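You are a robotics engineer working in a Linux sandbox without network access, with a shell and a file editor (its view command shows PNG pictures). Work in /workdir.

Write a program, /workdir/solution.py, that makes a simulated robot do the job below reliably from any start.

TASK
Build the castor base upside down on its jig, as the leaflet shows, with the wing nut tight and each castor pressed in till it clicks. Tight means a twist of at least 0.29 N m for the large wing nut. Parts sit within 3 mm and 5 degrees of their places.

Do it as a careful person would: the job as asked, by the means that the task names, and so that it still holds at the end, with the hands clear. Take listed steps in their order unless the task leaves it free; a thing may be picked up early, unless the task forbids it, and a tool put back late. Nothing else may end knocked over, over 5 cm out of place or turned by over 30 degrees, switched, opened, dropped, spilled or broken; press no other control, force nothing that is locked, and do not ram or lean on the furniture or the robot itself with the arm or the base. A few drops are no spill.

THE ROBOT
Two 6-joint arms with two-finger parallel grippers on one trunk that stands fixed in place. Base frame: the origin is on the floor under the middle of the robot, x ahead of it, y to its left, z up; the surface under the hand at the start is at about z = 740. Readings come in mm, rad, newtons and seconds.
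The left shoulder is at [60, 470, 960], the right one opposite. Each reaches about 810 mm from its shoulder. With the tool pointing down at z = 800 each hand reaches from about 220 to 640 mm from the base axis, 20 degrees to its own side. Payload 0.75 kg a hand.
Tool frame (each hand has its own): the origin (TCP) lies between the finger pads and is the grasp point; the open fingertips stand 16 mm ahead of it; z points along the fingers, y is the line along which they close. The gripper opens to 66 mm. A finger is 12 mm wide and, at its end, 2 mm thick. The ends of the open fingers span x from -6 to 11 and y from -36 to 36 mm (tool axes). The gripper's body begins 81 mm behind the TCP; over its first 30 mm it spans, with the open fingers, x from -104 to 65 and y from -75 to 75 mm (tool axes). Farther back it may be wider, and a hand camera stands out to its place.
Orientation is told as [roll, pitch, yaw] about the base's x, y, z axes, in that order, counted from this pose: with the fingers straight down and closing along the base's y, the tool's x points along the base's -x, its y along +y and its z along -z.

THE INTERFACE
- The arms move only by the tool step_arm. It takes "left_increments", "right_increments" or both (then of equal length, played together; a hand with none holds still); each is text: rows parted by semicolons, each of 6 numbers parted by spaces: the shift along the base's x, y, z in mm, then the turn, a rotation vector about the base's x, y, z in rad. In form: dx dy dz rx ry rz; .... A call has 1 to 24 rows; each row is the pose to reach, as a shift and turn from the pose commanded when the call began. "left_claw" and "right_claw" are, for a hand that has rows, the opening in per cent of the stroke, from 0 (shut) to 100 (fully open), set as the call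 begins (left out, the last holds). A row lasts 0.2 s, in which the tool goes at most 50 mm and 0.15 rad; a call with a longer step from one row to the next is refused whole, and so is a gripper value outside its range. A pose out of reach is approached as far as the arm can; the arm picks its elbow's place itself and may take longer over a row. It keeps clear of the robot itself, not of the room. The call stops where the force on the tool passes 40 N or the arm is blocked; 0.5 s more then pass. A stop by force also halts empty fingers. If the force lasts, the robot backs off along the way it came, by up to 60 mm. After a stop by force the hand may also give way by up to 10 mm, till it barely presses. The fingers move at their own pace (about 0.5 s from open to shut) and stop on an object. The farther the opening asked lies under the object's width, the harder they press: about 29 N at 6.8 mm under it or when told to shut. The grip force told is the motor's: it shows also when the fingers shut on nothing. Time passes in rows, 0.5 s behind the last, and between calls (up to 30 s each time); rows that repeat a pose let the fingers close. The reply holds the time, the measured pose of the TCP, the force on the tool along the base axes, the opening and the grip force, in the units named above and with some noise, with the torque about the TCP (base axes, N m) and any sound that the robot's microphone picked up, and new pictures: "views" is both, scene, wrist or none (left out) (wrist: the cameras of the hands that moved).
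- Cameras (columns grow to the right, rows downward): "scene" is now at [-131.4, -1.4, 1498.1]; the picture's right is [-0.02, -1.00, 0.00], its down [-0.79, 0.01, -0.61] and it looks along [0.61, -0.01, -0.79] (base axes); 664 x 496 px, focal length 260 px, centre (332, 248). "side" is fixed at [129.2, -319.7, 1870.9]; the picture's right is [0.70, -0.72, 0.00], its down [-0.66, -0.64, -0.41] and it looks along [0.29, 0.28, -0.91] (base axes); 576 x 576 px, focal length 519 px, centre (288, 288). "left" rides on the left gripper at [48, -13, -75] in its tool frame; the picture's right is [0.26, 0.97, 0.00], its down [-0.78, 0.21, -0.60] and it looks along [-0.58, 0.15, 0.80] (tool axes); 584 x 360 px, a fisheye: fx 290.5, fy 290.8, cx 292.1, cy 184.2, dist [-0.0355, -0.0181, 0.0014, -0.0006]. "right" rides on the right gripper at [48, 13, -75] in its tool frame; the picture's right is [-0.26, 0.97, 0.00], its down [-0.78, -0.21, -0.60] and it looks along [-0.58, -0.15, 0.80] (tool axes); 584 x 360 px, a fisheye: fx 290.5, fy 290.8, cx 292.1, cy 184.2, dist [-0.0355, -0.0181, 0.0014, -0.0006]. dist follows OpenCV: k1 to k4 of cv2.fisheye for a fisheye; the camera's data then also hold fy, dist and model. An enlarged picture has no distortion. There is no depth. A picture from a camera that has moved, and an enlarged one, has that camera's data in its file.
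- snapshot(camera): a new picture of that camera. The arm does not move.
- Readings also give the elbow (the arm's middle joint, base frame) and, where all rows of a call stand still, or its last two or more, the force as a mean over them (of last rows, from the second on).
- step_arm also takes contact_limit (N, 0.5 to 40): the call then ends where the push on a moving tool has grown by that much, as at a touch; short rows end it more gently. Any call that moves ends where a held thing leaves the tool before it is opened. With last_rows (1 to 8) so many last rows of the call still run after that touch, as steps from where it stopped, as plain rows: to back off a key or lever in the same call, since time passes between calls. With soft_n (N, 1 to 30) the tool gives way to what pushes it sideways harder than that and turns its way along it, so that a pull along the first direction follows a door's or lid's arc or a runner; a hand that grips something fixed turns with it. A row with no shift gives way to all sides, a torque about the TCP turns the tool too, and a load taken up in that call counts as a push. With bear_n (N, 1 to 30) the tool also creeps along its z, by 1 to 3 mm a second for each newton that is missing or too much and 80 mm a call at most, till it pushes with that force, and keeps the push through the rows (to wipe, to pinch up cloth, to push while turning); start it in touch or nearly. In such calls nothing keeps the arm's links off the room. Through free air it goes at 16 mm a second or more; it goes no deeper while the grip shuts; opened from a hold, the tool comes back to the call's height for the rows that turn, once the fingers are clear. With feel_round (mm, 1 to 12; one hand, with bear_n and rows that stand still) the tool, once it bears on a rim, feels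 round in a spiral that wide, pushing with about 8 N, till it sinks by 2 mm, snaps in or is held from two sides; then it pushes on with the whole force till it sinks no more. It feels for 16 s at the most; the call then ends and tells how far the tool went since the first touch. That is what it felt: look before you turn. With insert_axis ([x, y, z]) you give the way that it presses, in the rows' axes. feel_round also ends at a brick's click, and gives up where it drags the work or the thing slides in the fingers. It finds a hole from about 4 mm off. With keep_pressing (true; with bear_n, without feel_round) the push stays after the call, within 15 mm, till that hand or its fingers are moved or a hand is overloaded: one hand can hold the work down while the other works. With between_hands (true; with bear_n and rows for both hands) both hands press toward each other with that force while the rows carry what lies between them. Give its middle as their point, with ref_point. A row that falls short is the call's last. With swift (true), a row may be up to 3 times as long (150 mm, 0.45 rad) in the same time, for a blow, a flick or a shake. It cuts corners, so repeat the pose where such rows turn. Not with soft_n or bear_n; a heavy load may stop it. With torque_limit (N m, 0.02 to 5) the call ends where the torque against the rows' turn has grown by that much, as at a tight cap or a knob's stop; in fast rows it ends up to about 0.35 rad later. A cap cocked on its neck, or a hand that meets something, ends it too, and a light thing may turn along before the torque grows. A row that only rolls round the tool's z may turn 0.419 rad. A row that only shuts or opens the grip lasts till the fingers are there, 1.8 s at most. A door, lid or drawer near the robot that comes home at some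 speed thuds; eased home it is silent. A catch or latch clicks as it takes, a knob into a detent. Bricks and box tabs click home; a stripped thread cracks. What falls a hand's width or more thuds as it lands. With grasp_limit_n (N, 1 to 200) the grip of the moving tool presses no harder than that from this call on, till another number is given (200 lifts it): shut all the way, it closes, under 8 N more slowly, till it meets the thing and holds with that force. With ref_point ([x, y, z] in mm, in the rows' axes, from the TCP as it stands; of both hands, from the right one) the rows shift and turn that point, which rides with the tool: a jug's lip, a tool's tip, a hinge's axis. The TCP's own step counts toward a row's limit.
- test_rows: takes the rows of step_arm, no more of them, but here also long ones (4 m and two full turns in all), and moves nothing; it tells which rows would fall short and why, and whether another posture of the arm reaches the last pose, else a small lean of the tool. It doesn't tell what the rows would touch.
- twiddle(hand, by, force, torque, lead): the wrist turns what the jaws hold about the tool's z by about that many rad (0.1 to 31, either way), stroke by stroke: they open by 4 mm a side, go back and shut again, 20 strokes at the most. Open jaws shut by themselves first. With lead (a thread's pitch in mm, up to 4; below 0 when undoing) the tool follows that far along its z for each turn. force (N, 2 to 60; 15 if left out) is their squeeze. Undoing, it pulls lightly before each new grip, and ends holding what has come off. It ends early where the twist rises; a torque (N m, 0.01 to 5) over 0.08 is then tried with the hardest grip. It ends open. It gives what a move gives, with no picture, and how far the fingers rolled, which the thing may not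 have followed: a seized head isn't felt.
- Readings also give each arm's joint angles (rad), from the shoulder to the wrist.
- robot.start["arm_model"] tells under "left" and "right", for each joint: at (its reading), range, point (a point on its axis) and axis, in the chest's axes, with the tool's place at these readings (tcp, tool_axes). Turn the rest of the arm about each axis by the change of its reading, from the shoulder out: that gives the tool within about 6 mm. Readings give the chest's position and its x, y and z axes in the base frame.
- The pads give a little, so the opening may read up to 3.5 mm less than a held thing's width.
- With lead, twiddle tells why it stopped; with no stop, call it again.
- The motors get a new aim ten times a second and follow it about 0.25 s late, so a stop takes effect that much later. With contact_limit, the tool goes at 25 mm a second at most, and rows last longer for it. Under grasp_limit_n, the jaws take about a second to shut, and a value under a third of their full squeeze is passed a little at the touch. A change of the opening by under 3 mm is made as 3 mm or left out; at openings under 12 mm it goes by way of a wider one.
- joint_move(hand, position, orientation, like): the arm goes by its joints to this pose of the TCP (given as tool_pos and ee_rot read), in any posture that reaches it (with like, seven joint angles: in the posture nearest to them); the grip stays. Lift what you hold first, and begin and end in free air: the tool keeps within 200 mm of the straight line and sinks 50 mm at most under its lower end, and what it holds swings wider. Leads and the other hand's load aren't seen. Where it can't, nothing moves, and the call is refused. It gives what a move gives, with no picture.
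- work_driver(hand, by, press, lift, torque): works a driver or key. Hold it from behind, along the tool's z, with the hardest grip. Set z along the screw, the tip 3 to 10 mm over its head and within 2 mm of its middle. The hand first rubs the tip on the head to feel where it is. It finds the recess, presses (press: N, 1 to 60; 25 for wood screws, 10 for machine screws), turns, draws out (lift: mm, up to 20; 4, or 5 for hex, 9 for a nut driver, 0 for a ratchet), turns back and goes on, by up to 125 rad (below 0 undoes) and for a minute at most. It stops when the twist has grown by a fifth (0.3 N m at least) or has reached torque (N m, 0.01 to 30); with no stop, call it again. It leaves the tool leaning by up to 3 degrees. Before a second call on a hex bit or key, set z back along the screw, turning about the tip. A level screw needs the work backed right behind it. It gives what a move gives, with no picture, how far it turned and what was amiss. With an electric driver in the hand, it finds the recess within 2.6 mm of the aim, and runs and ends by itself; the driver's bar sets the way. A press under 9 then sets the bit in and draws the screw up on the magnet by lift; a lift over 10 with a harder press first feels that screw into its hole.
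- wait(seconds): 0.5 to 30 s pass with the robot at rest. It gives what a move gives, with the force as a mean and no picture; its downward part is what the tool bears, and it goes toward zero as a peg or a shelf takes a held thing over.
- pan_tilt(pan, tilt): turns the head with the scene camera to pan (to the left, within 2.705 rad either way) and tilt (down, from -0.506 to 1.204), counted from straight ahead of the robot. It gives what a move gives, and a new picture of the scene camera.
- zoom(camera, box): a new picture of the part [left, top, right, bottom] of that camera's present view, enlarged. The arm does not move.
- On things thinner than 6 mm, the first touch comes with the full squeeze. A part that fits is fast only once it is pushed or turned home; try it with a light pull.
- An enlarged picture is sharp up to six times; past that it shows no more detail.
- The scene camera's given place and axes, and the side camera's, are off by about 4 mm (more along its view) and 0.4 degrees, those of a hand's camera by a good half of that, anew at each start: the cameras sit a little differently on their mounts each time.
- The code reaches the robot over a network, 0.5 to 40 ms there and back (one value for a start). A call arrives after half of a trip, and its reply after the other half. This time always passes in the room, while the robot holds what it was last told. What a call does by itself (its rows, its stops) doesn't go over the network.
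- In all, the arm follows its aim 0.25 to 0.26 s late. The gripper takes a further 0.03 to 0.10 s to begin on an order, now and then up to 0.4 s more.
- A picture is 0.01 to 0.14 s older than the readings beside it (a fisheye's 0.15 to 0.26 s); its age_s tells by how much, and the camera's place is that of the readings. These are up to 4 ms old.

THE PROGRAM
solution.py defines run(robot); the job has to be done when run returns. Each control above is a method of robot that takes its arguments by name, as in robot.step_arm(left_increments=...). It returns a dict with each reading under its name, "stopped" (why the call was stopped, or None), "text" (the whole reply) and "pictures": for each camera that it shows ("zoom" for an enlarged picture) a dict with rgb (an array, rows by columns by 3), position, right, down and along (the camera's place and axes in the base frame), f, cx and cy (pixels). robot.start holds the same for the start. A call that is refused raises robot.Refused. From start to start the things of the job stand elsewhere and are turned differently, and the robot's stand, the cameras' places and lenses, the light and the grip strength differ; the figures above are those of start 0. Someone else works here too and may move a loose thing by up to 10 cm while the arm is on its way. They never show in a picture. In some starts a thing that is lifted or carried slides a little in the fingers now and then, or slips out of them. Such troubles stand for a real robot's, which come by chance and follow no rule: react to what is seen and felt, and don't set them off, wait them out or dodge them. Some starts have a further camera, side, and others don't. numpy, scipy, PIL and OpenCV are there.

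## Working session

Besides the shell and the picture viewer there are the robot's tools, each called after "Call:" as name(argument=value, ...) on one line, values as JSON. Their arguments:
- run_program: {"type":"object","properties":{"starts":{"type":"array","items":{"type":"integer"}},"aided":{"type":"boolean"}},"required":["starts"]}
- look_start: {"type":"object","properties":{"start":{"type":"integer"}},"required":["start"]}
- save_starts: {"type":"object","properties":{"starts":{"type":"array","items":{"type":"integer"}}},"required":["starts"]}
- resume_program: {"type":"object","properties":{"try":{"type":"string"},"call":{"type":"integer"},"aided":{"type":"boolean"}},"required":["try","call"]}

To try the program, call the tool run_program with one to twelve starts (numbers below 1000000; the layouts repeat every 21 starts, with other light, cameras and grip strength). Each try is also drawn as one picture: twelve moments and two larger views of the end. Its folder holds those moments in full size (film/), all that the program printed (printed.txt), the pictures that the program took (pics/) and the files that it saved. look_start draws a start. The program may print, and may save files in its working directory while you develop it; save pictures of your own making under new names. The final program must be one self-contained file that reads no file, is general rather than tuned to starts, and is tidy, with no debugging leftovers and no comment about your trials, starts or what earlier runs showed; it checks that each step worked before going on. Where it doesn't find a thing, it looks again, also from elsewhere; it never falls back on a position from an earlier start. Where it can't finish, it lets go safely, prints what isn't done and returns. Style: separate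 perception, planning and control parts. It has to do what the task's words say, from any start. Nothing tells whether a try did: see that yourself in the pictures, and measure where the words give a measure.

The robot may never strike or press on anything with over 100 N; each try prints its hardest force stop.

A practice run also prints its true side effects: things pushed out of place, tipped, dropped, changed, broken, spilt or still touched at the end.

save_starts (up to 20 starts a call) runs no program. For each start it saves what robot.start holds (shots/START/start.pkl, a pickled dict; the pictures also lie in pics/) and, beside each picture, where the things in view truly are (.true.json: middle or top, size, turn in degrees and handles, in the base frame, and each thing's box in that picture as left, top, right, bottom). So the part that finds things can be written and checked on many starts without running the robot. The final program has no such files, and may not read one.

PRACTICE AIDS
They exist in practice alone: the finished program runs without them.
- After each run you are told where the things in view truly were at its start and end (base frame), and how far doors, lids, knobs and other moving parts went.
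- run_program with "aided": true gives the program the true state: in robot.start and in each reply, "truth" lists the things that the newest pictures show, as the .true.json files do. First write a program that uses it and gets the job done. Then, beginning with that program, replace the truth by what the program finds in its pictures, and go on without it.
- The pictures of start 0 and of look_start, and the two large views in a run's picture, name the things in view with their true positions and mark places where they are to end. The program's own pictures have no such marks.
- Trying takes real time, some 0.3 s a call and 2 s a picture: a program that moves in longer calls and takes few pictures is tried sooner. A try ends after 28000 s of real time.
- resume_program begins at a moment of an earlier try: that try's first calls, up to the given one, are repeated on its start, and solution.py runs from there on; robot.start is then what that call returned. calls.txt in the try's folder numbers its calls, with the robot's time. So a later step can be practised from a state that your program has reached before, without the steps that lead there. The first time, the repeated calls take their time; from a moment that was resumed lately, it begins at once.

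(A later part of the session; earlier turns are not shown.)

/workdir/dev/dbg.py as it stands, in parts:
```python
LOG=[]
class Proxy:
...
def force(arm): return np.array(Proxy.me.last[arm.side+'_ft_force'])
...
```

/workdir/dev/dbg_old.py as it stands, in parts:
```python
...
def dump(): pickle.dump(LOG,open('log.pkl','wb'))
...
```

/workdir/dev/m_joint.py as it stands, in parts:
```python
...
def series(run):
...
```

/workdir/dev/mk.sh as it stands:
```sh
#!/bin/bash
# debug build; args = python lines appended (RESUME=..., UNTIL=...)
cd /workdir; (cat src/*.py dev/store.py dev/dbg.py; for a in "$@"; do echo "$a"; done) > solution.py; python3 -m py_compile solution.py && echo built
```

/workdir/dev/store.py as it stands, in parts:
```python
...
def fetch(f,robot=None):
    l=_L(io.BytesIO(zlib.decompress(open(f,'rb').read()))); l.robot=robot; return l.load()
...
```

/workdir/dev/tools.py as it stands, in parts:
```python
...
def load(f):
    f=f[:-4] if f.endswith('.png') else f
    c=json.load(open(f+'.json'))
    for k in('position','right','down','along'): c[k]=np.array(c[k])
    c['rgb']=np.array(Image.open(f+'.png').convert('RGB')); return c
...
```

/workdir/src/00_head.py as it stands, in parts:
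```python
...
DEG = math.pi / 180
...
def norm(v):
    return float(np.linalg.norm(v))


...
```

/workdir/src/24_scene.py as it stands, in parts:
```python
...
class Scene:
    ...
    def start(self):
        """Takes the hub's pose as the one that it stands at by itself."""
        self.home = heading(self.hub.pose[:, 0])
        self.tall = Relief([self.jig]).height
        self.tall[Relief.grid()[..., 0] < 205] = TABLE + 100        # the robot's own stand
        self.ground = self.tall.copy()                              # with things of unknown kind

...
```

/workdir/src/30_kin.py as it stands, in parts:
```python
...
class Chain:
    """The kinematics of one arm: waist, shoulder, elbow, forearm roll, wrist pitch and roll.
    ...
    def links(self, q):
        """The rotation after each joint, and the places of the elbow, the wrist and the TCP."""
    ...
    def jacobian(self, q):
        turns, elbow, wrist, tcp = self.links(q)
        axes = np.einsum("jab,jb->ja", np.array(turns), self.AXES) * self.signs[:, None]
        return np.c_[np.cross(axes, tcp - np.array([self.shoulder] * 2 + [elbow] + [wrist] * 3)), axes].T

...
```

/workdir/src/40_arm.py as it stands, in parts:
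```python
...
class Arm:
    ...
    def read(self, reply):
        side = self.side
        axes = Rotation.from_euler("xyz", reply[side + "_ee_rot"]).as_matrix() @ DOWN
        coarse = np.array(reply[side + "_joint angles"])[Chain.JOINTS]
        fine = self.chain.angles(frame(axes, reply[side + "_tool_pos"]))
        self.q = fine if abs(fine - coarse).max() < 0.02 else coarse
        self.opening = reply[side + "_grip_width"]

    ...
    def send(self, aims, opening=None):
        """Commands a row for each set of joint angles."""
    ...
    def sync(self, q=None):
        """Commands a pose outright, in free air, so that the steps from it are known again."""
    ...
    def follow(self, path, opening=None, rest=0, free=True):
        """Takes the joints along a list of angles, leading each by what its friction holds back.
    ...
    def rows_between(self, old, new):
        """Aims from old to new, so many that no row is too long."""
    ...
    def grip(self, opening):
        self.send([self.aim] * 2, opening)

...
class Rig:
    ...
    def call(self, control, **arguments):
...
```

```bash
cd /workdir/dev; export OMP_NUM_THREADS=1; cat > m_tau.py <<'E'
from m_joint import *
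np.set_printoptions(precision=2,suppress=True,linewidth=220,formatter={'float':lambda x:'%5.2f'%x})
st=pickle.load(open('/workdir/shots/0/start.pkl','rb'))
for run in sys.argv[1:]:
    S=series(run)
    for side in('left','right'):
        R=[]
        for s in S:
            if s['rows'] is None or s['a']!=side: continue
            J=s['ch'].jacobian(s['q1']); tau=J[:3].T@s['F']/1000+J[3:].T@s['T']
            _,el,wr,tcp=s['ch'].links(s['q1']); r=[norm((p-s['ch'].shoulder)[:2]) for p in(el,wr,tcp)]
            if not any(w in s['where'] for w in('look_from','reach','park','calibrate')) or 'press' in s['where']: continue
            rows=np.r_[[s['a0']],s['rows']]; d=np.diff(rows[:,1]); d=d[abs(d)>.2*DEG]
            if len(d) and abs(d[-1])>1*DEG: R.append((np.sign(d[-1]),r[1],tau[1],(s['a1']-s['q1'])[1]/DEG))
        R=np.array(R)
        for lo,hi in((200,400),(400,500),(500,545),(545,600)):
            o=[]
            for sg in(-1,1):
                m=(R[:,0]==sg)&(R[:,1]>=lo)&(R[:,1]<hi); o.append('%s n%2d tau %5.2f±%.2f e %5.2f'%('up' if sg<0 else 'dn',m.sum(),np.median(R[m,2]) if m.any() else 0,R[m,2].std() if m.any() else 0,np.median(R[m,3]) if m.any() else 0))
            print(run,side[0],lo,hi,*o)
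L=pickle.load(open('/workdir/runs/029_start26/log.pkl','rb')); ch=Chain(st['arm_model']['right'],st['chest position'])
for e in L:
    if 'reply' in e and 357<=e['n']<=373 and 'right_tool_pos' in e['reply']:
        r=e['reply']; q=np.array(r['right_joint angles'])[Chain.JOINTS]; J=ch.jacobian(q); _,el,wr,tcp=ch.links(q)
        print(e['n'],J[:3].T@r['right_ft_force']/1000+J[3:].T@r['right_torque'],[int(norm((p-ch.shoulder)[:2])) for p in(el,wr,tcp)],int(tcp[2]))
E
python3 m_tau.py 029_start26 029_start28 029_start37; ls ../runs/029_start26 ../runs/029_start26/film
```

```text
029_start26 l 200 400 up n 7 tau  0.06±0.28 e -1.08 dn n 5 tau -0.66±0.45 e  0.00
029_start26 l 400 500 up n 2 tau  0.19±0.05 e -1.95 dn n 8 tau -0.40±0.59 e -0.29
029_start26 l 500 545 up n 1 tau -0.05±0.00 e -1.81 dn n 0 tau  0.00±0.00 e  0.00
029_start26 l 545 600 up n 6 tau -0.33±0.42 e -2.25 dn n 5 tau  1.08±0.39 e -0.18
029_start26 r 200 400 up n 3 tau -0.13±0.07 e -1.32 dn n 0 tau  0.00±0.00 e  0.00
029_start26 r 400 500 up n 1 tau  0.17±0.00 e -2.34 dn n 0 tau  0.00±0.00 e  0.00
029_start26 r 500 545 up n 0 tau  0.00±0.00 e  0.00 dn n 1 tau -0.50±0.00 e -1.18
029_start26 r 545 600 up n 2 tau -0.56±0.42 e -3.18 dn n 3 tau -0.05±0.93 e -1.77
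029_start28 l 200 400 up n14 tau -0.03±0.37 e -1.03 dn n 6 tau -0.57±0.40 e -0.09
029_start28 l 400 500 up n 2 tau  0.52±0.90 e -2.03 dn n 9 tau -0.04±0.57 e -0.25
029_start28 l 500 545 up n 6 tau -0.38±0.23 e -2.27 dn n 1 tau  0.38±0.00 e -0.11
029_start28 l 545 600 up n 4 tau -0.02±0.46 e -2.12 dn n11 tau  0.72±0.44 e -0.23
029_start28 r 200 400 up n15 tau -0.08±0.14 e -1.06 dn n11 tau -0.58±0.16 e -0.05
029_start28 r 400 500 up n 7 tau  0.30±0.39 e -1.70 dn n 8 tau -0.01±0.36 e -0.15
029_start28 r 500 545 up n48 tau  1.23±0.52 e -1.86 dn n 9 tau  0.04±0.34 e -0.31
029_start28 r 545 600 up n 7 tau  1.19±0.77 e -2.12 dn n11 tau  0.67±0.55 e -0.37
029_start37 l 200 400 up n10 tau -0.07±0.22 e -1.53 dn n 9 tau -0.46±0.33 e -0.09
029_start37 l 400 500 up n 2 tau  0.32±0.02 e -1.61 dn n 7 tau  0.12±0.35 e -0.23
029_start37 l 500 545 up n 3 tau -0.35±0.13 e -2.03 dn n 2 tau  0.27±0.11 e -0.53
029_start37 l 545 600 up n 6 tau -0.31±0.33 e -2.05 dn n 3 tau  0.74±0.33 e -0.13
029_start37 r 200 400 up n18 tau  0.19±0.24 e -1.17 dn n11 tau -0.40±0.28 e -0.12
029_start37 r 400 500 up n 5 tau  1.02±0.49 e -1.82 dn n 6 tau -0.45±0.45 e -0.26
029_start37 r 500 545 up n14 tau  0.44±0.56 e -2.23 dn n14 tau -0.05±0.54 e -0.43
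029_start37 r 545 600 up n 6 tau  0.36±0.45 e -2.19 dn n15 tau  0.38±0.56 e -0.30
357 [ 0.52 -0.04  0.61 -0.00  0.42  0.02] [299, 573, 718] 768
358 [-0.03 -0.61 -0.22 -0.01  0.01 -0.03] [299, 574, 719] 771
359 [ 0.22  0.17  0.97 -0.02  0.57  0.04] [299, 574, 720] 771
360 [-1.97  3.72 -0.72 -0.24 -1.93 -0.06] [298, 573, 712] 771
361 [-0.02  1.82  2.60 -0.18  1.53 -0.01] [295, 572, 697] 771
362 [-1.07  4.22 -1.31 -0.30 -2.59 -0.13] [294, 573, 688] 772
363 [-1.05 -0.19 -1.93 -0.25 -1.46 -0.14] [293, 570, 686] 771
364 [-0.14  0.91 -0.56 -0.15 -0.71 -0.12] [293, 570, 686] 771
365 [-0.87  0.81 -0.51 -0.24 -0.72 -0.09] [293, 570, 686] 771
366 [-1.02  3.59 -3.09 -0.28 -3.71 -0.19] [290, 567, 674] 773
367 [-0.61  0.74  0.91 -0.25  0.41 -0.04] [289, 565, 662] 771
368 [-0.58  4.20 -1.52 -0.11 -2.85 -0.04] [287, 564, 650] 772
369 [-1.04 -1.15 -2.23 -0.26 -1.51 -0.08] [286, 561, 647] 771
370 [-0.03  1.32  0.91 -0.10  0.22  0.05] [284, 559, 633] 772
371 [-0.98  6.41  0.15 -0.37 -2.50  0.03] [281, 561, 619] 782
372 [-0.31 -0.58 -2.58 -0.09 -1.94 -0.11] [281, 558, 617] 780
373 [-0.52  0.82  0.52 -0.32  0.11 -0.04] [279, 558, 593] 782
../runs/029_start26:
calls.txt
film
film.png
log.pkl
notes.txt
o
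pics
printed.txt
s
solution.py
st

../runs/029_start26/film:
00_0s.png
01_20s.png
02_40s.png
03_77s.png
04_101s.png
05_119s.png
06_154s.png
07_188s.png
08_237s.png
09_295s.png
10_348s.png
11_418s.png
```

```bash
cd /workdir/dev; export OMP_NUM_THREADS=1; python3 -c "
from PIL import Image
im=Image.open('../runs/029_start26/film.png'); print(im.size)
im=Image.open('../runs/029_start26/film/11_418s.png'); print(im.size)
"; ls ../runs/029_start26/s | tail -5; ls ../runs/029_start26/pics | tail -5; tail -22 ../runs/029_start26/calls.txt | cut -c1-200
```

```text
(1280, 1000)
(640, 400)
0337.jpg
0343.jpg
0345.jpg
0350.jpg
0353.jpg
381_zoom.png
386_zoom.json
386_zoom.png
390_zoom.json
390_zoom.png
352 388.1 s step_arm
353 388.1 s zoom
354 389.2 s step_arm
355 390.3 s step_arm
356 391.1 s step_arm
357 391.8 s step_arm
358 392.6 s step_arm
359 393.7 s step_arm
360 395.0 s step_arm
361 396.7 s step_arm
362 397.6 s step_arm
363 398.4 s joint_move
364 399.1 s step_arm
365 400.2 s step_arm
366 403.6 s step_arm
367 407.4 s step_arm
368 408.3 s step_arm
369 409.1 s joint_move
370 412.6 s step_arm
371 413.7 s step_arm
372 414.5 s joint_move
373 417.9 s step_arm
```

View /workdir/runs/029_start26/film.png

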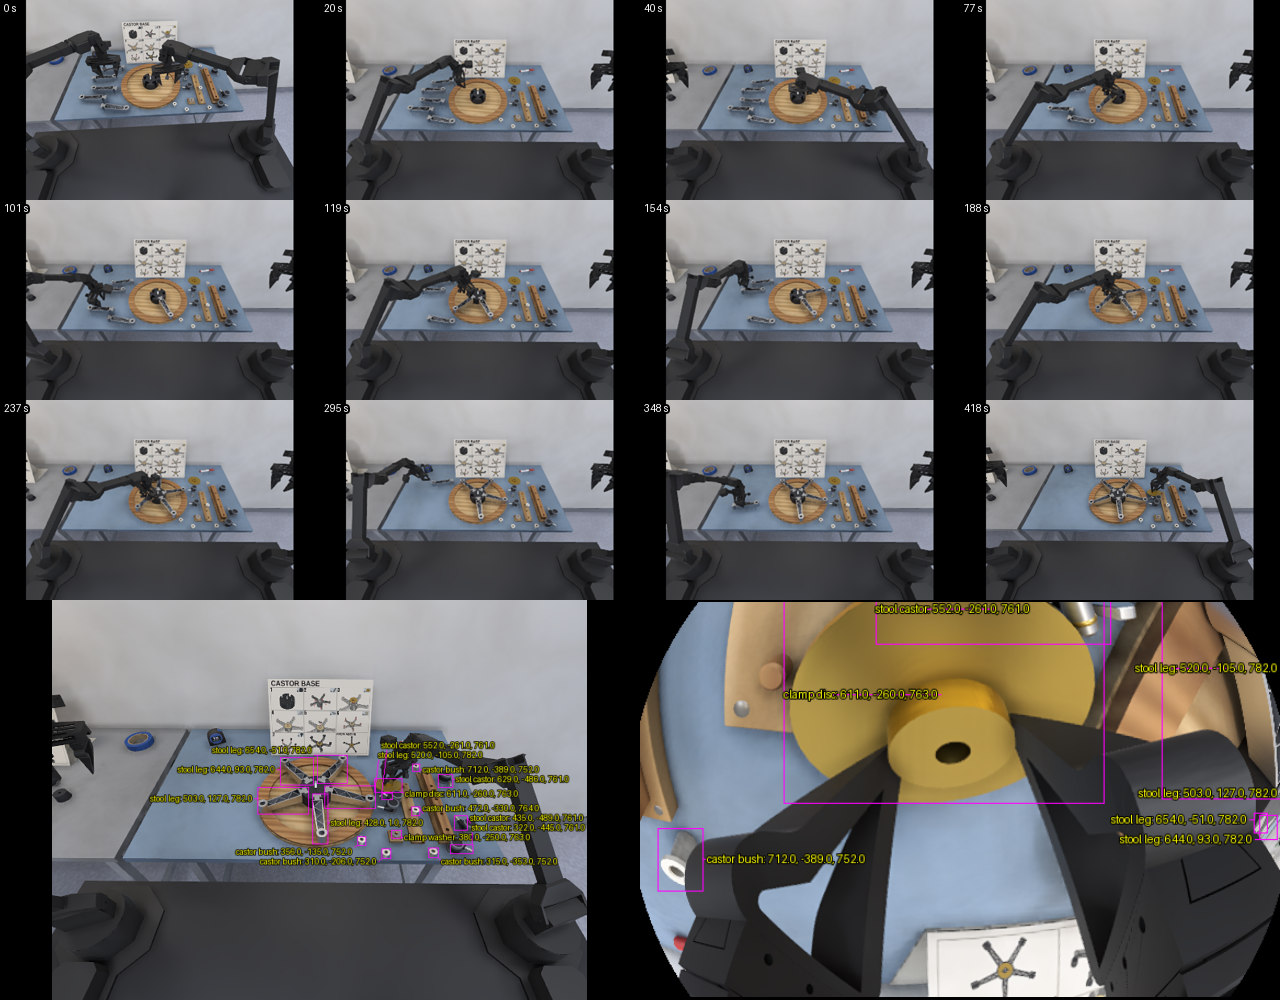

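```bash
cd /workdir; ls runs/029_start26/st | tail -8; cat > dev/x1.py <<'E'
def run(robot):
    np.set_printoptions(precision=2,suppress=True,linewidth=200)
    p=Proxy(robot,359); j=fetch('/workdir/runs/029_start26/st/0350.pkl',p); rig=j.rig; arm=rig.arms[1]; ch=arm.chain
    def show(tag):
        _,el,wr,tcp=ch.links(arm.q); F=force(arm); T=np.array(p.last['right_torque']); J=ch.jacobian(arm.q)
        print(tag,'q',arm.q[[1,2,4]],'e',((arm.aim-arm.q)/DEG)[[1,2,4]],'r',[int(norm((x-ch.shoulder)[:2])) for x in(el,wr,tcp)],'z %.0f'%tcp[2],'tau',(J[:3].T@F/1000+J[3:].T@T)[[1,2,4]].round(1),'F',F,'w',arm.opening)
    def go(tag,d,n=4):
        aim=arm.aim+np.array(d)*DEG
        try: arm.send(arm.rows_between(arm.aim,aim) if abs(np.array(d)).max()>12 else list(np.linspace(arm.aim,aim,n+1)[1:]))
        except Trouble as e: print(e); arm.bias[:]=0; arm.sync()
        show(tag)
    rig.call('wait',seconds=0.5); arm.bias[:]=0; arm.sync(); show('sync')
    go('elbow up',[0,0,-5,0,0,0]); go('elbow up',[0,0,-8,0,5,0]); rig.call('wait',seconds=1); show('wait')
    for k in range(5): go('shoulder up',[0,-1,0,0,0,0],2)
    for k in range(7): go('wrist in',[0,0,0,-arm.q[3]/DEG*.4,11,0])
    go('shoulder up',[0,-6,0,0,0,0]); go('shoulder up',[0,-6,0,0,0,0])
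    rig.call('snapshot',camera='scene')
    pickle.dump(LOG,open('log.pkl','wb'))
E
dev/mk.sh "$(cat dev/x1.py)"
```

```text
0284.pkl
0290.pkl
0293.pkl
0306.pkl
0350.pkl
0361.pkl
0365.pkl
0366.pkl
built
```

Call:
resume_program(try="029_start26", call=359)

```text
start 26: the program ran to its end; ended at 419 s after 22 calls; force stops 1, the hardest at 40 N; side effects: none; picture: runs/030_start26/film.png
truly, at the start (base frame, mm): stool leg middle [348.0, 243.0, 760.0], turned -99.0 degrees; castor bush middle [356.0, -135.0, 752.0], turned -81.0 degrees; stool leg middle [433.0, 397.0, 760.0], turned 85.0 degrees; castor bush middle [315.0, -353.0, 752.0], turned 121.0 degrees; stool leg middle [508.0, 337.0, 760.0], turned 84.0 degrees; castor bush middle [712.0, -389.0, 752.0], turned -27.0 degrees; stool leg middle [709.0, 304.0, 760.0], turned 98.0 degrees; castor bush middle [310.0, -206.0, 752.0], turned -169.0 degrees; stool leg middle [617.0, 354.0, 760.0], turned -86.0 degrees; castor bush middle [472.0, -330.0, 764.0], turned 97.0 degrees; clamp disc middle [764.0, -290.0, 748.0], turned 16.0 degrees; clamp washer middle [380.0, -250.0, 763.0], turned -90.0 degrees; stool castor middle [643.0, -243.0, 761.0], turned 4.0 degrees; stool castor middle [322.0, -445.0, 761.0], turned 145.0 degrees; stool castor middle [629.0, -486.0, 761.0], turned 84.0 degrees; stool castor middle [435.0, -489.0, 761.0], turned -73.0 degrees
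truly, at the end (base frame, mm): stool leg middle [520.0, -105.0, 782.0], turned -105.0 degrees; castor bush middle [356.0, -135.0, 752.0], turned -81.0 degrees; stool leg middle [654.0, -51.0, 782.0], turned -33.0 degrees; castor bush middle [315.0, -353.0, 752.0], turned 121.0 degrees; stool leg middle [644.0, 93.0, 782.0], turned 39.0 degrees; castor bush middle [707.0, -409.0, 750.0], turned 6.0 degrees; stool leg middle [503.0, 127.0, 782.0], turned 113.0 degrees; castor bush middle [310.0, -206.0, 752.0], turned -169.0 degrees; stool leg middle [428.0, 1.0, 782.0], turned -173.0 degrees; castor bush middle [472.0, -330.0, 764.0], turned 97.0 degrees; clamp disc middle [648.0, -348.0, 760.0], turned 43.0 degrees; clamp washer middle [380.0, -250.0, 763.0], turned -90.0 degrees; stool castor middle [643.0, -243.0, 761.0], turned 4.0 degrees; stool castor middle [322.0, -445.0, 761.0], turned 145.0 degrees; stool castor middle [629.0, -486.0, 761.0], turned 84.0 degrees; stool castor middle [435.0, -489.0, 761.0], turned -73.0 degrees
sync q [1.17 0.81 0.41] e [-1.44 -0.4  -0.19] r [299, 574, 719] z 771 tau [2.3 1.  0.1] F [ 2.   0.6 -3.8] w 38.3
elbow up q [1.17 0.73 0.41] e [-1.07 -1.03 -0.23] r [299, 583, 738] z 809 tau [1.  0.7 0.3] F [-0.6 -0.4 -1. ] w 38.3
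elbow up q [1.17 0.58 0.5 ] e [-1.33 -0.54 -0.35] r [299, 594, 755] z 861 tau [1.3 1.7 1.1] F [-9.2 -1.  -0.6] w 38.3
wait q [1.17 0.58 0.5 ] e [-1.46 -0.29 -0.54] r [299, 594, 755] z 861 tau [0.9 1.1 0.6] F [-5.1 -1.1 -0.6] w 38.3
shoulder up q [1.17 0.58 0.5 ] e [-2.33 -0.51 -0.47] r [299, 594, 755] z 860 tau [3.1 2.5 1. ] F [-5.7 -1.2 -3.4] w 38.3
shoulder up q [1.17 0.57 0.51] e [-3.36 -0.16 -0.65] r [299, 594, 755] z 862 tau [3.5 2.  0.3] F [ 1.   0.  -4.8] w 38.3
shoulder up q [1.17 0.59 0.49] e [-4.35 -1.13  0.02] r [299, 594, 754] z 857 tau [ 5.7  1.8 -0.8] F [16.4  1.7 -9.8] w 38.3
shoulder up q [1.17 0.57 0.51] e [-5.27 -0.13 -0.74] r [299, 594, 755] z 864 tau [ 6.1  1.7 -1.3] F [ 20.5   1.3 -10.5] w 38.3
shoulder up q [1.17 0.58 0.51] e [-6.28 -0.27 -0.67] r [299, 594, 755] z 863 tau [ 8.5  2.8 -1.3] F [ 22.8   1.7 -14.3] w 38.3
wrist in q [1.17 0.6  0.67] e [-6.24 -1.45  0.77] r [299, 593, 726] z 821 tau [ 5.7  0.1 -2.6] F [ 26.6   4.  -13.2] w 38.3
wrist in q [1.17 0.58 0.88] e [-6.14 -0.54 -0.03] r [299, 594, 694] z 799 tau [ 4.2 -0.7 -3. ] F [ 22.7   2.5 -11.5] w 38.3
wrist in q [1.17 0.57 1.08] e [-6.09 -0.09 -0.56] r [299, 594, 658] z 784 tau [ 4.8  0.3 -2.4] F [ 16.1   2.1 -11.7] w 38.3
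wrist in q [1.16 0.56 1.25] e [-5.71  0.51  0.4 ] r [298, 595, 628] z 783 tau [ 2.6 -1.4 -3.4] F [18.5  3.  -9.4] w 38.1
the right arm stopped: stopped in row 4 (right hand): the force on the tool passed its limit at 40 N (the readings are from after the stop); the commanded pose is now the measured one
wrist in q [1.15 0.56 1.38] e [-1.57 -0.01 -0.03] r [298, 595, 603] z 784 tau [-0.9 -1.4 -1.1] F [ 6.2  2.4 -0.2] w 38.3
the right arm stopped: stopped in row 4 (right hand): the held thing left the tool; the commanded pose is now the measured one
wrist in q [1.15 0.57 1.56] e [-1.14 -0.27  0.07] r [297, 594, 567] z 788 tau [-0.7 -1.2 -1. ] F [ 5.7  1.1 -0.3] w 0.0
wrist in q [1.15 0.57 1.76] e [-1.09  0.04 -0.26] r [297, 594, 530] z 798 tau [0.5 1.5 1.5] F [-8.3 -0.9  1.3] w 0.0
shoulder up q [1.06 0.57 1.76] e [-2.33 -0.43 -0.18] r [291, 590, 540] z 841 tau [ 1.   0.5 -0.2] F [-0.4 -0.6 -2.1] w 0.0
shoulder up q [0.95 0.59 1.75] e [-1.92 -1.11  0.56] r [278, 578, 550] z 898 tau [-0.4 -2.2 -2.5] F [13.1  1.9 -0.6] w 0.0
```

```bash
cd /workdir; python3 - <<'E'
s=open('dev/x1.py').read()
a=s.index("    go('elbow up'"); b=s.index("    rig.call('snapshot'")
s=s[:a]+"""    print(ch.stops)
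    go('elbow up',[0,0,-5,0,0,0]); go('elbow up',[0,0,-10,0,5,0]); go('elbow up',[0,0,-11,0,10,0])
    go('shoulder up',[0,-4,0,0,0,0],2)
    for k in range(8): go('wrist in',[0,0,0,-arm.q[3]/DEG*.4,11,0])
    for k in range(3): go('elbow in',[0,0,5,0,0,0])
    for k in range(3): go('shoulder up',[0,-6,0,0,0,0])
"""+s[b:]
open('dev/x1.py','w').write(s)
E
dev/mk.sh "$(cat dev/x1.py)"
```

```text
built
```

Call:
resume_program(try="029_start26", call=359)

```text
start 26: the program ran to its end; ended at 419 s after 21 calls; force stops 0; side effects: sb disc is still touched; picture: runs/031_start26/film.png
truly, at the start (base frame, mm): stool leg middle [348.0, 243.0, 760.0], turned -99.0 degrees; castor bush middle [356.0, -135.0, 752.0], turned -81.0 degrees; stool leg middle [433.0, 397.0, 760.0], turned 85.0 degrees; castor bush middle [315.0, -353.0, 752.0], turned 121.0 degrees; stool leg middle [508.0, 337.0, 760.0], turned 84.0 degrees; castor bush middle [712.0, -389.0, 752.0], turned -27.0 degrees; stool leg middle [709.0, 304.0, 760.0], turned 98.0 degrees; castor bush middle [310.0, -206.0, 752.0], turned -169.0 degrees; stool leg middle [617.0, 354.0, 760.0], turned -86.0 degrees; castor bush middle [472.0, -330.0, 764.0], turned 97.0 degrees; clamp disc middle [764.0, -290.0, 748.0], turned 16.0 degrees; clamp washer middle [380.0, -250.0, 763.0], turned -90.0 degrees; stool castor middle [643.0, -243.0, 761.0], turned 4.0 degrees; stool castor middle [322.0, -445.0, 761.0], turned 145.0 degrees; stool castor middle [629.0, -486.0, 761.0], turned 84.0 degrees; stool castor middle [435.0, -489.0, 761.0], turned -73.0 degrees
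truly, at the end (base frame, mm): stool leg middle [520.0, -105.0, 782.0], turned -105.0 degrees; castor bush middle [356.0, -135.0, 752.0], turned -81.0 degrees; stool leg middle [654.0, -51.0, 782.0], turned -33.0 degrees; castor bush middle [315.0, -353.0, 752.0], turned 121.0 degrees; stool leg middle [644.0, 93.0, 782.0], turned 39.0 degrees; castor bush middle [712.0, -389.0, 752.0], turned -27.0 degrees; stool leg middle [503.0, 127.0, 782.0], turned 113.0 degrees; castor bush middle [310.0, -206.0, 752.0], turned -169.0 degrees; stool leg middle [428.0, 1.0, 782.0], turned -173.0 degrees; castor bush middle [472.0, -330.0, 764.0], turned 97.0 degrees; clamp disc middle [507.0, -402.0, 975.0], turned 57.0 degrees; clamp washer middle [380.0, -250.0, 763.0], turned -90.0 degrees; stool castor middle [643.0, -243.0, 761.0], turned 4.0 degrees; stool castor middle [322.0, -445.0, 761.0], turned 145.0 degrees; stool castor middle [629.0, -486.0, 761.0], turned 84.0 degrees; stool castor middle [435.0, -489.0, 761.0], turned -73.0 degrees
sync q [1.17 0.81 0.41] e [-1.45 -0.4  -0.21] r [299, 574, 719] z 771 tau [1.6 0.6 0. ] F [ 2.2  0.5 -2.8] w 38.3
[[-3.05 -1.81  0.04 -3.05 -1.83 -3.05]
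 [ 3.05  1.22  3.1   3.05  2.2   3.05]]
elbow up q [1.17 0.73 0.41] e [-1.1  -1.09 -0.21] r [299, 583, 738] z 808 tau [1.2 1.7 1. ] F [-7.9 -0.9  0.1] w 38.3
elbow up q [1.17 0.55 0.5 ] e [-1.26 -0.56 -0.44] r [299, 596, 760] z 877 tau [1.3 1.7 1.2] F [-9.7 -1.  -0.7] w 38.3
elbow up q [1.15 0.35 0.68] e [-0.29 -0.54 -0.53] r [298, 597, 763] z 956 tau [0.1 0.9 1.6] F [-12.7   0.   -0.1] w 38.3
shoulder up q [1.15 0.35 0.68] e [-3.9   0.   -0.72] r [297, 596, 763] z 965 tau [4.1 2.4 0.6] F [ 1.1  0.2 -5.4] w 38.3
wrist in q [1.17 0.38 0.85] e [-5.18 -1.84  0.46] r [299, 599, 736] z 895 tau [ 5.9  1.5 -2.2] F [ 22.9   2.  -10.1] w 38.3
wrist in q [1.15 0.32 1.08] e [-4.31  1.27 -1.77] r [298, 597, 707] z 893 tau [3.5 1.8 0.2] F [ 2.9  1.4 -5. ] w 38.3
wrist in q [1.17 0.41 1.22] e [-5.14 -3.59  1.63] r [299, 599, 668] z 836 tau [ 4.  -1.3 -4.8] F [ 29.7   4.6 -11.5] w 38.3
wrist in q [1.17 0.39 1.41] e [-5.07 -2.85  1.61] r [299, 599, 633] z 830 tau [ 2.2 -2.3 -5.2] F [27.   5.1 -9.3] w 38.3
wrist in q [1.13 0.34 1.63] e [-3.12  0.1  -0.21] r [296, 595, 602] z 862 tau [ 1.9 -0.2 -1.9] F [ 9.9  1.2 -4.6] w 38.3
wrist in q [1.12 0.37 1.81] e [-2.59 -1.5   0.57] r [296, 595, 562] z 862 tau [ 2.3 -0.4 -2.4] F [11.1  2.1 -5.9] w 38.3
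wrist in q [1.12 0.3  2.04] e [-2.58  2.73 -1.53] r [296, 592, 530] z 891 tau [1.7 1.3 0.8] F [-5.2 -0.5 -2.6] w 38.3
wrist in q [1.13 0.33 2.11] e [-3.2   0.59  4.69] r [297, 595, 510] z 883 tau [ 2.8 -0.7 -4.1] F [  1.1   1.1 -11.3] w 38.3
elbow in q [1.12 0.44 2.13] e [-2.53 -0.6   3.47] r [296, 596, 490] z 869 tau [ 1.4 -1.3 -3.6] F [ 5.8  1.1 -7.6] w 38.3
elbow in q [1.12 0.52 2.15] e [-2.64 -0.3   2.66] r [296, 595, 473] z 854 tau [ 1.5 -1.4 -3.6] F [ 7.5  1.3 -7.8] w 38.3
elbow in q [1.12 0.61 2.16] e [-2.36  0.04  2.18] r [295, 592, 457] z 844 tau [ 1.8 -0.6 -2.7] F [ 2.2  0.3 -7.6] w 38.3
shoulder up q [1.02 0.62 2.16] e [-2.48 -0.99  2.07] r [286, 585, 463] z 888 tau [ 2.6  0.6 -1.8] F [-2.4 -0.2 -7.9] w 38.3
shoulder up q [0.92 0.61 2.16] e [-2.69 -0.35  1.92] r [274, 573, 469] z 938 tau [ 2.   0.1 -2. ] F [ 0.5 -0.5 -6.9] w 38.3
shoulder up q [0.8  0.62 2.16] e [-2.18 -0.85  1.95] r [257, 553, 468] z 989 tau [ 1.3 -1.4 -3.1] F [ 9.5  2.2 -4.2] w 38.3
```

```bash
cd /workdir/dev; python3 - <<'E'
import pickle,numpy as np
for run in('030_start26','031_start26'):
  L=pickle.load(open(f'/workdir/runs/{run}/log.pkl','rb'))
  for e in L:
    r=e.get('reply',{})
    if 'right_tool_pos' in r: print(e['n'],r['t'],r['right_joint angles'],r['right_tool_pos'],r['right_ft_force'],r['right_torque'],r['right_elbow'])
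print(L[5]['reply']['text'])
E
```

```text
360 394.8 [0.166, 1.173, 0.0, 0.806, 0.656, 0.41, -0.733] [760.3, -304.3, 771.3] [-5.9, -1.7, 1.0] [-0.03, -0.17, -0.14] [356.0, -421.0, 1020.9]
361 395.5 [0.164, 1.175, 0.0, 0.806, 0.661, 0.41, -0.742] [760.3, -303.9, 771.4] [2.0, 0.6, -3.8] [-0.04, -0.03, -0.01] [356.0, -421.0, 1020.9]
362 396.9 [0.164, 1.169, 0.0, 0.724, 0.66, 0.415, -0.742] [778.8, -300.2, 809.1] [-0.6, -0.4, -1.0] [-0.06, 0.11, 0.07] [355.1, -421.1, 1021.9]
363 398.2 [0.164, 1.173, 0.0, 0.579, 0.648, 0.503, -0.73] [793.4, -289.1, 860.6] [-9.2, -1.0, -0.6] [-0.01, -0.08, -0.09] [356.0, -420.9, 1021.1]
364 399.7 [0.164, 1.173, 0.0, 0.578, 0.649, 0.503, -0.731] [793.5, -288.9, 860.6] [-5.1, -1.1, -0.6] [-0.07, -0.05, -0.02] [356.0, -420.9, 1021.1]
365 400.7 [0.164, 1.173, 0.0, 0.578, 0.641, 0.503, -0.714] [793.3, -289.5, 860.4] [-5.7, -1.2, -3.4] [0.06, -0.01, -0.06] [356.0, -420.9, 1021.1]
366 401.6 [0.164, 1.173, 0.0, 0.574, 0.644, 0.508, -0.719] [793.8, -289.0, 862.5] [1.0, 0.0, -4.8] [0.03, -0.06, -0.08] [356.1, -421.0, 1022.0]
367 402.6 [0.164, 1.175, 0.0, 0.588, 0.654, 0.497, -0.735] [792.5, -289.4, 856.6] [16.4, 1.7, -9.8] [-0.01, 0.05, 0.07] [356.1, -420.9, 1020.9]
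368 403.6 [0.164, 1.173, 0.0, 0.571, 0.651, 0.51, -0.731] [793.7, -288.0, 864.1] [20.5, 1.3, -10.5] [-0.06, 0.11, 0.09] [356.1, -421.1, 1021.9]
369 404.5 [0.164, 1.171, 0.0, 0.576, 0.644, 0.506, -0.721] [793.6, -289.1, 862.6] [22.8, 1.7, -14.3] [0.01, -0.08, -0.07] [355.0, -421.0, 1022.0]
370 405.6 [0.164, 1.171, 0.0, 0.593, 0.405, 0.677, -0.733] [766.7, -302.5, 821.0] [26.6, 4.0, -13.2] [0.05, -0.08, -0.09] [355.0, -421.0, 1022.0]
371 406.9 [0.164, 1.169, 0.0, 0.581, 0.232, 0.88, -0.73] [738.2, -321.2, 799.4] [22.7, 2.5, -11.5] [0.08, -0.1, -0.01] [355.1, -420.8, 1023.1]
372 408.4 [0.166, 1.166, 0.0, 0.578, 0.143, 1.077, -0.726] [705.1, -336.5, 784.4] [16.1, 2.1, -11.7] [0.04, -0.07, 0.0] [355.0, -421.1, 1024.2]
373 409.7 [0.169, 1.162, 0.0, 0.559, 0.094, 1.258, -0.73] [675.8, -346.3, 782.9] [18.5, 3.0, -9.4] [0.0, 0.04, -0.02] [355.2, -419.0, 1024.1]
374 411.1 [0.183, 1.15, 0.0, 0.564, 0.072, 1.386, -0.735] [650.8, -346.1, 786.7] [-5.8, -1.1, -0.4] [-0.09, 0.13, 0.01] [352.9, -416.0, 1028.0]
375 411.9 [0.183, 1.152, 0.0, 0.565, 0.072, 1.382, -0.737] [650.9, -346.0, 784.5] [6.2, 2.4, -0.2] [-0.12, 0.14, 0.03] [352.9, -416.0, 1028.0]
376 413.8 [0.185, 1.148, 0.0, 0.567, 0.045, 1.566, -0.737] [615.7, -357.0, 787.6] [6.5, 0.0, 0.5] [-0.1, 0.1, -0.01] [352.9, -415.1, 1029.0]
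377 414.5 [0.185, 1.148, 0.0, 0.567, 0.045, 1.566, -0.737] [615.7, -357.0, 787.5] [5.7, 1.1, -0.3] [-0.02, 0.13, -0.02] [352.9, -415.1, 1029.0]
378 415.8 [0.185, 1.147, 0.0, 0.565, 0.028, 1.761, -0.735] [580.0, -367.0, 798.4] [-8.3, -0.9, 1.3] [0.05, -0.11, 0.0] [352.9, -415.1, 1029.0]
379 417.1 [0.185, 1.065, 0.0, 0.571, 0.028, 1.761, -0.735] [590.0, -365.4, 840.9] [-0.4, -0.6, -2.1] [0.0, -0.15, -0.03] [345.9, -417.2, 1052.9]
380 418.7 [0.185, 0.953, 0.0, 0.581, 0.028, 1.749, -0.735] [600.1, -363.6, 898.3] [13.1, 1.9, -0.6] [-0.02, 0.08, 0.02] [333.9, -419.0, 1085.0]
360 394.7 [0.166, 1.173, 0.0, 0.806, 0.656, 0.41, -0.733] [760.3, -304.3, 771.3] [-5.9, -1.7, 1.0] [-0.03, -0.17, -0.14] [356.0, -421.0, 1020.9]
361 395.5 [0.164, 1.175, 0.0, 0.806, 0.663, 0.41, -0.744] [760.3, -303.9, 771.4] [2.2, 0.5, -2.8] [-0.02, 0.03, 0.0] [356.0, -421.0, 1020.9]
362 396.8 [0.166, 1.169, 0.0, 0.728, 0.648, 0.412, -0.724] [778.5, -301.4, 807.6] [-7.9, -0.9, 0.1] [-0.05, 0.01, -0.01] [355.1, -421.1, 1022.9]
363 398.1 [0.166, 1.173, 0.0, 0.543, 0.642, 0.504, -0.721] [798.5, -288.1, 877.0] [-9.7, -1.0, -0.7] [0.02, -0.06, -0.08] [356.0, -420.9, 1022.1]
364 399.4 [0.166, 1.155, 0.0, 0.353, 0.644, 0.679, -0.726] [796.7, -271.0, 955.9] [-12.7, 0.0, -0.1] [-0.07, -0.06, -0.05] [353.8, -420.9, 1027.0]
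365 400.3 [0.166, 1.15, 0.0, 0.335, 0.634, 0.686, -0.709] [797.1, -271.5, 964.5] [1.1, 0.2, -5.4] [0.03, -0.03, 0.01] [353.8, -421.0, 1028.0]
366 401.4 [0.166, 1.168, 0.0, 0.38, 0.412, 0.85, -0.742] [774.3, -290.1, 895.4] [22.9, 2.0, -10.1] [0.05, 0.02, 0.01] [354.9, -421.1, 1023.0]
367 402.9 [0.166, 1.148, 0.0, 0.337, 0.239, 1.077, -0.726] [749.9, -312.9, 893.3] [2.9, 1.4, -5.0] [0.0, 0.15, 0.0] [354.1, -421.1, 1029.1]
368 404.3 [0.166, 1.173, 0.0, 0.4, 0.148, 1.222, -0.737] [714.1, -332.7, 835.6] [29.7, 4.6, -11.5] [0.02, 0.07, 0.02] [356.0, -421.0, 1021.9]
369 405.6 [0.166, 1.166, 0.0, 0.394, 0.084, 1.408, -0.733] [682.0, -349.5, 829.7] [27.0, 5.1, -9.3] [0.05, -0.13, 0.0] [354.9, -421.0, 1023.0]
370 407.1 [0.166, 1.133, 0.0, 0.342, 0.052, 1.632, -0.733] [652.3, -360.6, 862.2] [9.9, 1.2, -4.6] [0.07, 0.07, 0.02] [353.1, -421.1, 1033.0]
371 408.4 [0.166, 1.122, 0.0, 0.377, 0.033, 1.808, -0.731] [614.1, -371.1, 861.7] [11.1, 2.1, -5.9] [0.03, 0.05, 0.02] [352.0, -421.1, 1037.1]
372 409.7 [0.166, 1.126, 0.0, 0.291, 0.017, 2.044, -0.733] [582.6, -379.7, 891.1] [-5.2, -0.5, -2.6] [0.07, -0.03, 0.0] [351.9, -421.1, 1034.9]
373 411.1 [0.166, 1.133, 0.0, 0.339, 0.01, 2.112, -0.733] [563.0, -384.2, 882.6] [1.1, 1.1, -11.3] [0.54, -2.86, -0.02] [353.0, -421.0, 1033.0]
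374 412.4 [0.166, 1.122, 0.0, 0.443, 0.009, 2.135, -0.733] [543.4, -387.9, 868.5] [5.8, 1.1, -7.6] [0.36, -1.77, 0.01] [351.9, -421.0, 1035.9]
375 413.7 [0.166, 1.124, 0.0, 0.525, 0.009, 2.149, -0.733] [526.8, -390.9, 853.9] [7.5, 1.3, -7.8] [0.29, -1.38, -0.02] [351.9, -421.0, 1035.9]
376 415.0 [0.164, 1.119, 0.0, 0.607, 0.009, 2.157, -0.733] [511.0, -393.4, 843.5] [2.2, 0.3, -7.6] [0.22, -1.36, 0.02] [351.8, -421.0, 1037.0]
377 416.3 [0.164, 1.018, 0.0, 0.625, 0.009, 2.159, -0.733] [516.9, -392.2, 888.0] [-2.4, -0.2, -7.9] [0.24, -1.17, -0.01] [343.0, -423.0, 1067.1]
378 417.7 [0.164, 0.915, 0.0, 0.616, 0.009, 2.161, -0.733] [523.1, -391.4, 937.6] [0.5, -0.5, -6.9] [0.23, -1.21, -0.02] [330.0, -425.0, 1096.1]
379 419.1 [0.164, 0.806, 0.0, 0.616, 0.01, 2.164, -0.733] [521.5, -391.5, 989.1] [9.5, 2.2, -4.2] [0.14, -0.93, 0.0] [314.1, -428.1, 1125.2]
t: 400.3
left_tool_pos: [323.5, 554.7, 1083.5]
left_ee_rot: [0.014, 0.007, 0.342]
left_ft_force: [1.5, 0.3, 1.5]
left_torque: [0.05, -0.03, 0.0]
left_grip_width: 54.8
left_finger_force: 0.1
left_joint angles: [-0.302, -0.265, 0.0, 1.777, -0.014, 1.639, 0.04]
left_elbow: [40.0, 463.9, 1265.0]
right_tool_pos: [797.1, -271.5, 964.5]
right_ee_rot: [0.018, -1.112, 0.576]
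right_ft_force: [1.1, 0.2, -5.4]
right_torque: [0.03, -0.03, 0.01]
right_grip_width: 38.3
right_finger_force: 32.1
right_joint angles: [0.166, 1.15, 0.0, 0.335, 0.634, 0.686, -0.709]
right_elbow: [353.8, -421.0, 1028.0]
right joints allow a turn about the tool's z of: [3.665, -2.443]
chest position: [0.0, -0.0, 960.0]
chest axes: [[1.0, 0.0, 0.0], [0.0, 1.0, 0.0], [0.0, 0.0, 1.0]]
head pan, tilt: [0.0, 0.85]
```

```bash
cd /workdir; python3 - <<'E'
s=open('dev/x1.py').read()
a=s.index("    print(ch.stops)"); b=s.index("    rig.call('snapshot'")
s=s.replace("arm.q[[1,2,4]],","str(p.last['right_joint angles'][1:]),").replace(",'tau',(J[:3].T@F/1000+J[3:].T@T)[[1,2,4]].round(1)","")
s=s[:s.index("    print(ch.stops)")]+"""    q0=arm.q.copy(); arm.grip(58); show('open')
    for k in range(4): go('empty up',[0,-.7,0,0,0,0],1)
    arm.follow([q0]); show('back'); arm.grip(0); arm.bias[:]=0; arm.sync(); show('sync')
    go('elbow up',[0,0,-5,0,0,0]); go('elbow up',[0,0,-5,0,5,0])
    for k in range(2): go('down',[0,.7,0,0,0,0],1)
    for k in range(8): go('shoulder up',[0,-.7,0,0,0,0],1)
    go('roll',[0,0,0,45,0,0])
    for k in range(7): go('wrist in',[0,0,0,0,13,0])
    for k in range(2): go('shoulder up',[0,-6,0,0,0,0])
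"""+s[s.index("    rig.call('snapshot'"):]
open('dev/x1.py','w').write(s)
E
dev/mk.sh "$(cat dev/x1.py)"
```

```text
built
```

Call:
resume_program(try="029_start26", call=359)

```text
start 26: the program ran to its end; ended at 423 s after 34 calls; force stops 1, the hardest at 40 N; side effects: sb disc is still touched; picture: runs/032_start26/film.png
truly, at the start (base frame, mm): stool leg middle [348.0, 243.0, 760.0], turned -99.0 degrees; castor bush middle [356.0, -135.0, 752.0], turned -81.0 degrees; stool leg middle [433.0, 397.0, 760.0], turned 85.0 degrees; castor bush middle [315.0, -353.0, 752.0], turned 121.0 degrees; stool leg middle [508.0, 337.0, 760.0], turned 84.0 degrees; castor bush middle [712.0, -389.0, 752.0], turned -27.0 degrees; stool leg middle [709.0, 304.0, 760.0], turned 98.0 degrees; castor bush middle [310.0, -206.0, 752.0], turned -169.0 degrees; stool leg middle [617.0, 354.0, 760.0], turned -86.0 degrees; castor bush middle [472.0, -330.0, 764.0], turned 97.0 degrees; clamp disc middle [764.0, -290.0, 748.0], turned 16.0 degrees; clamp washer middle [380.0, -250.0, 763.0], turned -90.0 degrees; stool castor middle [643.0, -243.0, 761.0], turned 4.0 degrees; stool castor middle [322.0, -445.0, 761.0], turned 145.0 degrees; stool castor middle [629.0, -486.0, 761.0], turned 84.0 degrees; stool castor middle [435.0, -489.0, 761.0], turned -73.0 degrees
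truly, at the end (base frame, mm): stool leg middle [520.0, -105.0, 782.0], turned -105.0 degrees; castor bush middle [356.0, -135.0, 752.0], turned -81.0 degrees; stool leg middle [654.0, -51.0, 782.0], turned -33.0 degrees; castor bush middle [315.0, -353.0, 752.0], turned 121.0 degrees; stool leg middle [644.0, 93.0, 782.0], turned 39.0 degrees; castor bush middle [712.0, -389.0, 752.0], turned -27.0 degrees; stool leg middle [503.0, 127.0, 782.0], turned 113.0 degrees; castor bush middle [310.0, -206.0, 752.0], turned -169.0 degrees; stool leg middle [428.0, 1.0, 782.0], turned -173.0 degrees; castor bush middle [472.0, -330.0, 764.0], turned 97.0 degrees; clamp disc middle [494.0, -209.0, 963.0], turned 89.0 degrees; clamp washer middle [380.0, -250.0, 763.0], turned -90.0 degrees; stool castor middle [643.0, -243.0, 761.0], turned 4.0 degrees; stool castor middle [322.0, -445.0, 761.0], turned 145.0 degrees; stool castor middle [629.0, -486.0, 761.0], turned 84.0 degrees; stool castor middle [435.0, -489.0, 761.0], turned -73.0 degrees
F [-9.6 -1.6 -0.9] w 38.3
shoulder up q [1.19, 0.0, 0.637, 0.628, 0.492, -0.702] e [-1.88 -0.66 -0.34] r [300, 590, 743] z 821 F [-4.3 -0.9 -2.3] w 38.3
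shoulder up q [1.192, 0.0, 0.639, 0.644, 0.49, -0.719] e [-2.69 -0.59 -0.29] r [300, 590, 743] z 821 F [10.4  0.8 -5.8] w 38.3
shoulder up q [1.19, 0.0, 0.634, 0.635, 0.492, -0.709] e [-3.27 -0.51 -0.24] r [300, 590, 744] z 823 F [13.2  0.6 -7.8] w 38.3
shoulder up q [1.19, 0.0, 0.635, 0.639, 0.492, -0.716] e [-3.98 -0.38 -0.46] r [300, 590, 744] z 823 F [10.7  1.  -8. ] w 38.3
shoulder up q [1.19, 0.0, 0.635, 0.635, 0.49, -0.714] e [-4.66 -0.46 -0.33] r [300, 590, 744] z 823 F [ 19.4   1.3 -10.8] w 38.3
shoulder up q [1.19, 0.0, 0.642, 0.644, 0.485, -0.719] e [-5.39 -0.81  0.06] r [300, 590, 744] z 822 F [ 23.6   2.  -14.1] w 38.3
shoulder up q [1.189, 0.0, 0.644, 0.639, 0.49, -0.714] e [-5.97 -1.02 -0.34] r [300, 590, 742] z 820 F [ 19.1   2.2 -12.7] w 38.3
shoulder up q [1.185, 0.0, 0.625, 0.632, 0.503, -0.703] e [-6.55  0.14 -0.98] r [300, 591, 745] z 829 F [ 12.3   1.  -12.4] w 38.3
roll q [1.187, 0.0, 0.627, 1.401, 0.489, -0.702] e [-6.55  0.02 -0.25] r [300, 591, 764] z 888 F [ 17.8   2.9 -14.6] w 38.3
wrist in q [1.183, 0.0, 0.63, 1.41, 0.712, -0.707] e [-6.5  -0.04 -0.  ] r [300, 591, 744] z 889 F [ 13.2   2.9 -12.4] w 38.3
wrist in q [1.183, 0.0, 0.648, 1.415, 0.93, -0.712] e [-6.4  -1.27  0.5 ] r [300, 589, 716] z 886 F [ 17.    3.3 -14.6] w 38.3
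wrist in q [1.183, 0.0, 0.642, 1.412, 1.155, -0.71] e [-6.37 -0.95  0.66] r [300, 590, 685] z 894 F [ 20.6   3.8 -14.5] w 38.3
wrist in q [1.182, 0.0, 0.625, 1.407, 1.388, -0.705] e [-6.44  0.37  0.18] r [300, 591, 649] z 909 F [ 24.1   4.6 -12.4] w 38.3
wrist in q [1.18, 0.0, 0.632, 1.41, 1.613, -0.71] e [-6.31 -0.11  0.35] r [300, 591, 608] z 918 F [ 17.1   2.9 -13.7] w 38.3
wrist in q [1.18, 0.0, 0.625, 1.414, 1.84, -0.703] e [-6.35  0.33  0.32] r [300, 591, 566] z 932 F [ 19.3   3.3 -11.7] w 38.3
wrist in q [1.18, 0.0, 0.628, 1.417, 2.061, -0.714] e [-6.18 -0.13  0.66] r [299, 591, 523] z 944 F [ 29.    5.1 -13.9] w 38.3
the right arm stopped: stopped in row 3 (right hand): the force on the tool passed its limit at 40 N (the readings are from after the stop); the commanded pose is now the measured one
shoulder up q [1.18, 0.0, 0.637, 1.41, 2.07, -0.716] e [-1.   -0.17  0.13] r [300, 591, 521] z 942 F [-5.5 -0.9 -1.3] w 38.3
shoulder up q [1.107, 0.0, 0.644, 1.405, 2.07, -0.717] e [-2.66 -0.86  0.22] r [294, 590, 520] z 976 F [ 7.   1.2 -5.6] w 38.3
```

```bash
cd /workdir; head -14 runs/032_start26/printed.txt | cut -c1-200; tail -3 runs/032_start26/printed.txt
```

```text
sync q [1.175, 0.0, 0.806, 0.663, 0.41, -0.744] e [-1.45 -0.4  -0.21] r [299, 574, 719] z 771 F [ 2.2  0.5 -2.8] w 38.3
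open q [1.175, 0.0, 0.806, 0.663, 0.405, -0.744] e [-1.48 -0.37  0.02] r [299, 575, 720] z 772 F [ 5.3  0.8 -1.6] w 58.3
empty up q [1.173, 0.0, 0.806, 0.658, 0.41, -0.735] e [-2.16 -0.43 -0.21] r [299, 574, 719] z 771 F [ 4.1 -0.2 -2.8] w 58.3
empty up q [1.173, 0.0, 0.806, 0.644, 0.417, -0.723] e [-2.72 -0.59 -0.48] r [299, 574, 718] z 771 F [-0.2  0.7 -3.8] w 58.3
empty up q [1.159, 0.0, 0.803, 0.661, 0.408, -0.737] e [-2.68 -0.33 -0.1 ] r [298, 575, 723] z 783 F [ 6.9  0.6 -3.3] w 58.3
empty up q [1.145, 0.0, 0.803, 0.651, 0.412, -0.73] e [-2.61 -0.25 -0.27] r [297, 576, 725] z 793 F [ 4.7  0.9 -3.8] w 58.3
back q [1.169, 0.0, 0.81, 0.661, 0.401, -0.744] e [-0.44 -0.25  0.07] r [299, 574, 720] z 773 F [0.7 0.7 1.9] w 58.3
sync q [1.169, 0.0, 0.808, 0.649, 0.405, -0.724] e [-1.44 -0.42 -0.26] r [299, 574, 720] z 773 F [0.2 0.9 0.8] w 38.3
elbow up q [1.166, 0.0, 0.756, 0.644, 0.394, -0.721] e [-1.26 -2.3   0.16] r [299, 580, 734] z 799 F [-3.7 -0.2 -1.9] w 38.3
elbow up q [1.161, 0.0, 0.649, 0.639, 0.49, -0.716] e [-0.92 -1.07 -0.33] r [298, 590, 746] z 840 F [-9.9 -0.6 -0.5] w 38.3
down q [1.171, 0.0, 0.641, 0.637, 0.494, -0.712] e [-0.87 -0.7  -0.43] r [299, 590, 745] z 834 F [-4.1 -1.2 -0.7] w 38.3
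down q [1.19, 0.0, 0.639, 0.634, 0.49, -0.702] e [-1.14 -0.7  -0.28] r [300, 590, 743] z 822 F [-9.6 -1.6 -0.9] w 38.3
shoulder up q [1.19, 0.0, 0.637, 0.628, 0.492, -0.702] e [-1.88 -0.66 -0.34] r [300, 590, 743] z 821 F [-4.3 -0.9 -2.3] w 38.3
shoulder up q [1.192, 0.0, 0.639, 0.644, 0.49, -0.719] e [-2.69 -0.59 -0.29] r [300, 590, 743] z 821 F [10.4  0.8 -5.8] w 38.3
the right arm stopped: stopped in row 3 (right hand): the force on the tool passed its limit at 40 N (the readings are from after the stop); the commanded pose is now the measured one
shoulder up q [1.18, 0.0, 0.637, 1.41, 2.07, -0.716] e [-1.   -0.17  0.13] r [300, 591, 521] z 942 F [-5.5 -0.9 -1.3] w 38.3
shoulder up q [1.107, 0.0, 0.644, 1.405, 2.07, -0.717] e [-2.66 -0.86  0.22] r [294, 590, 520] z 976 F [ 7.   1.2 -5.6] w 38.3
```

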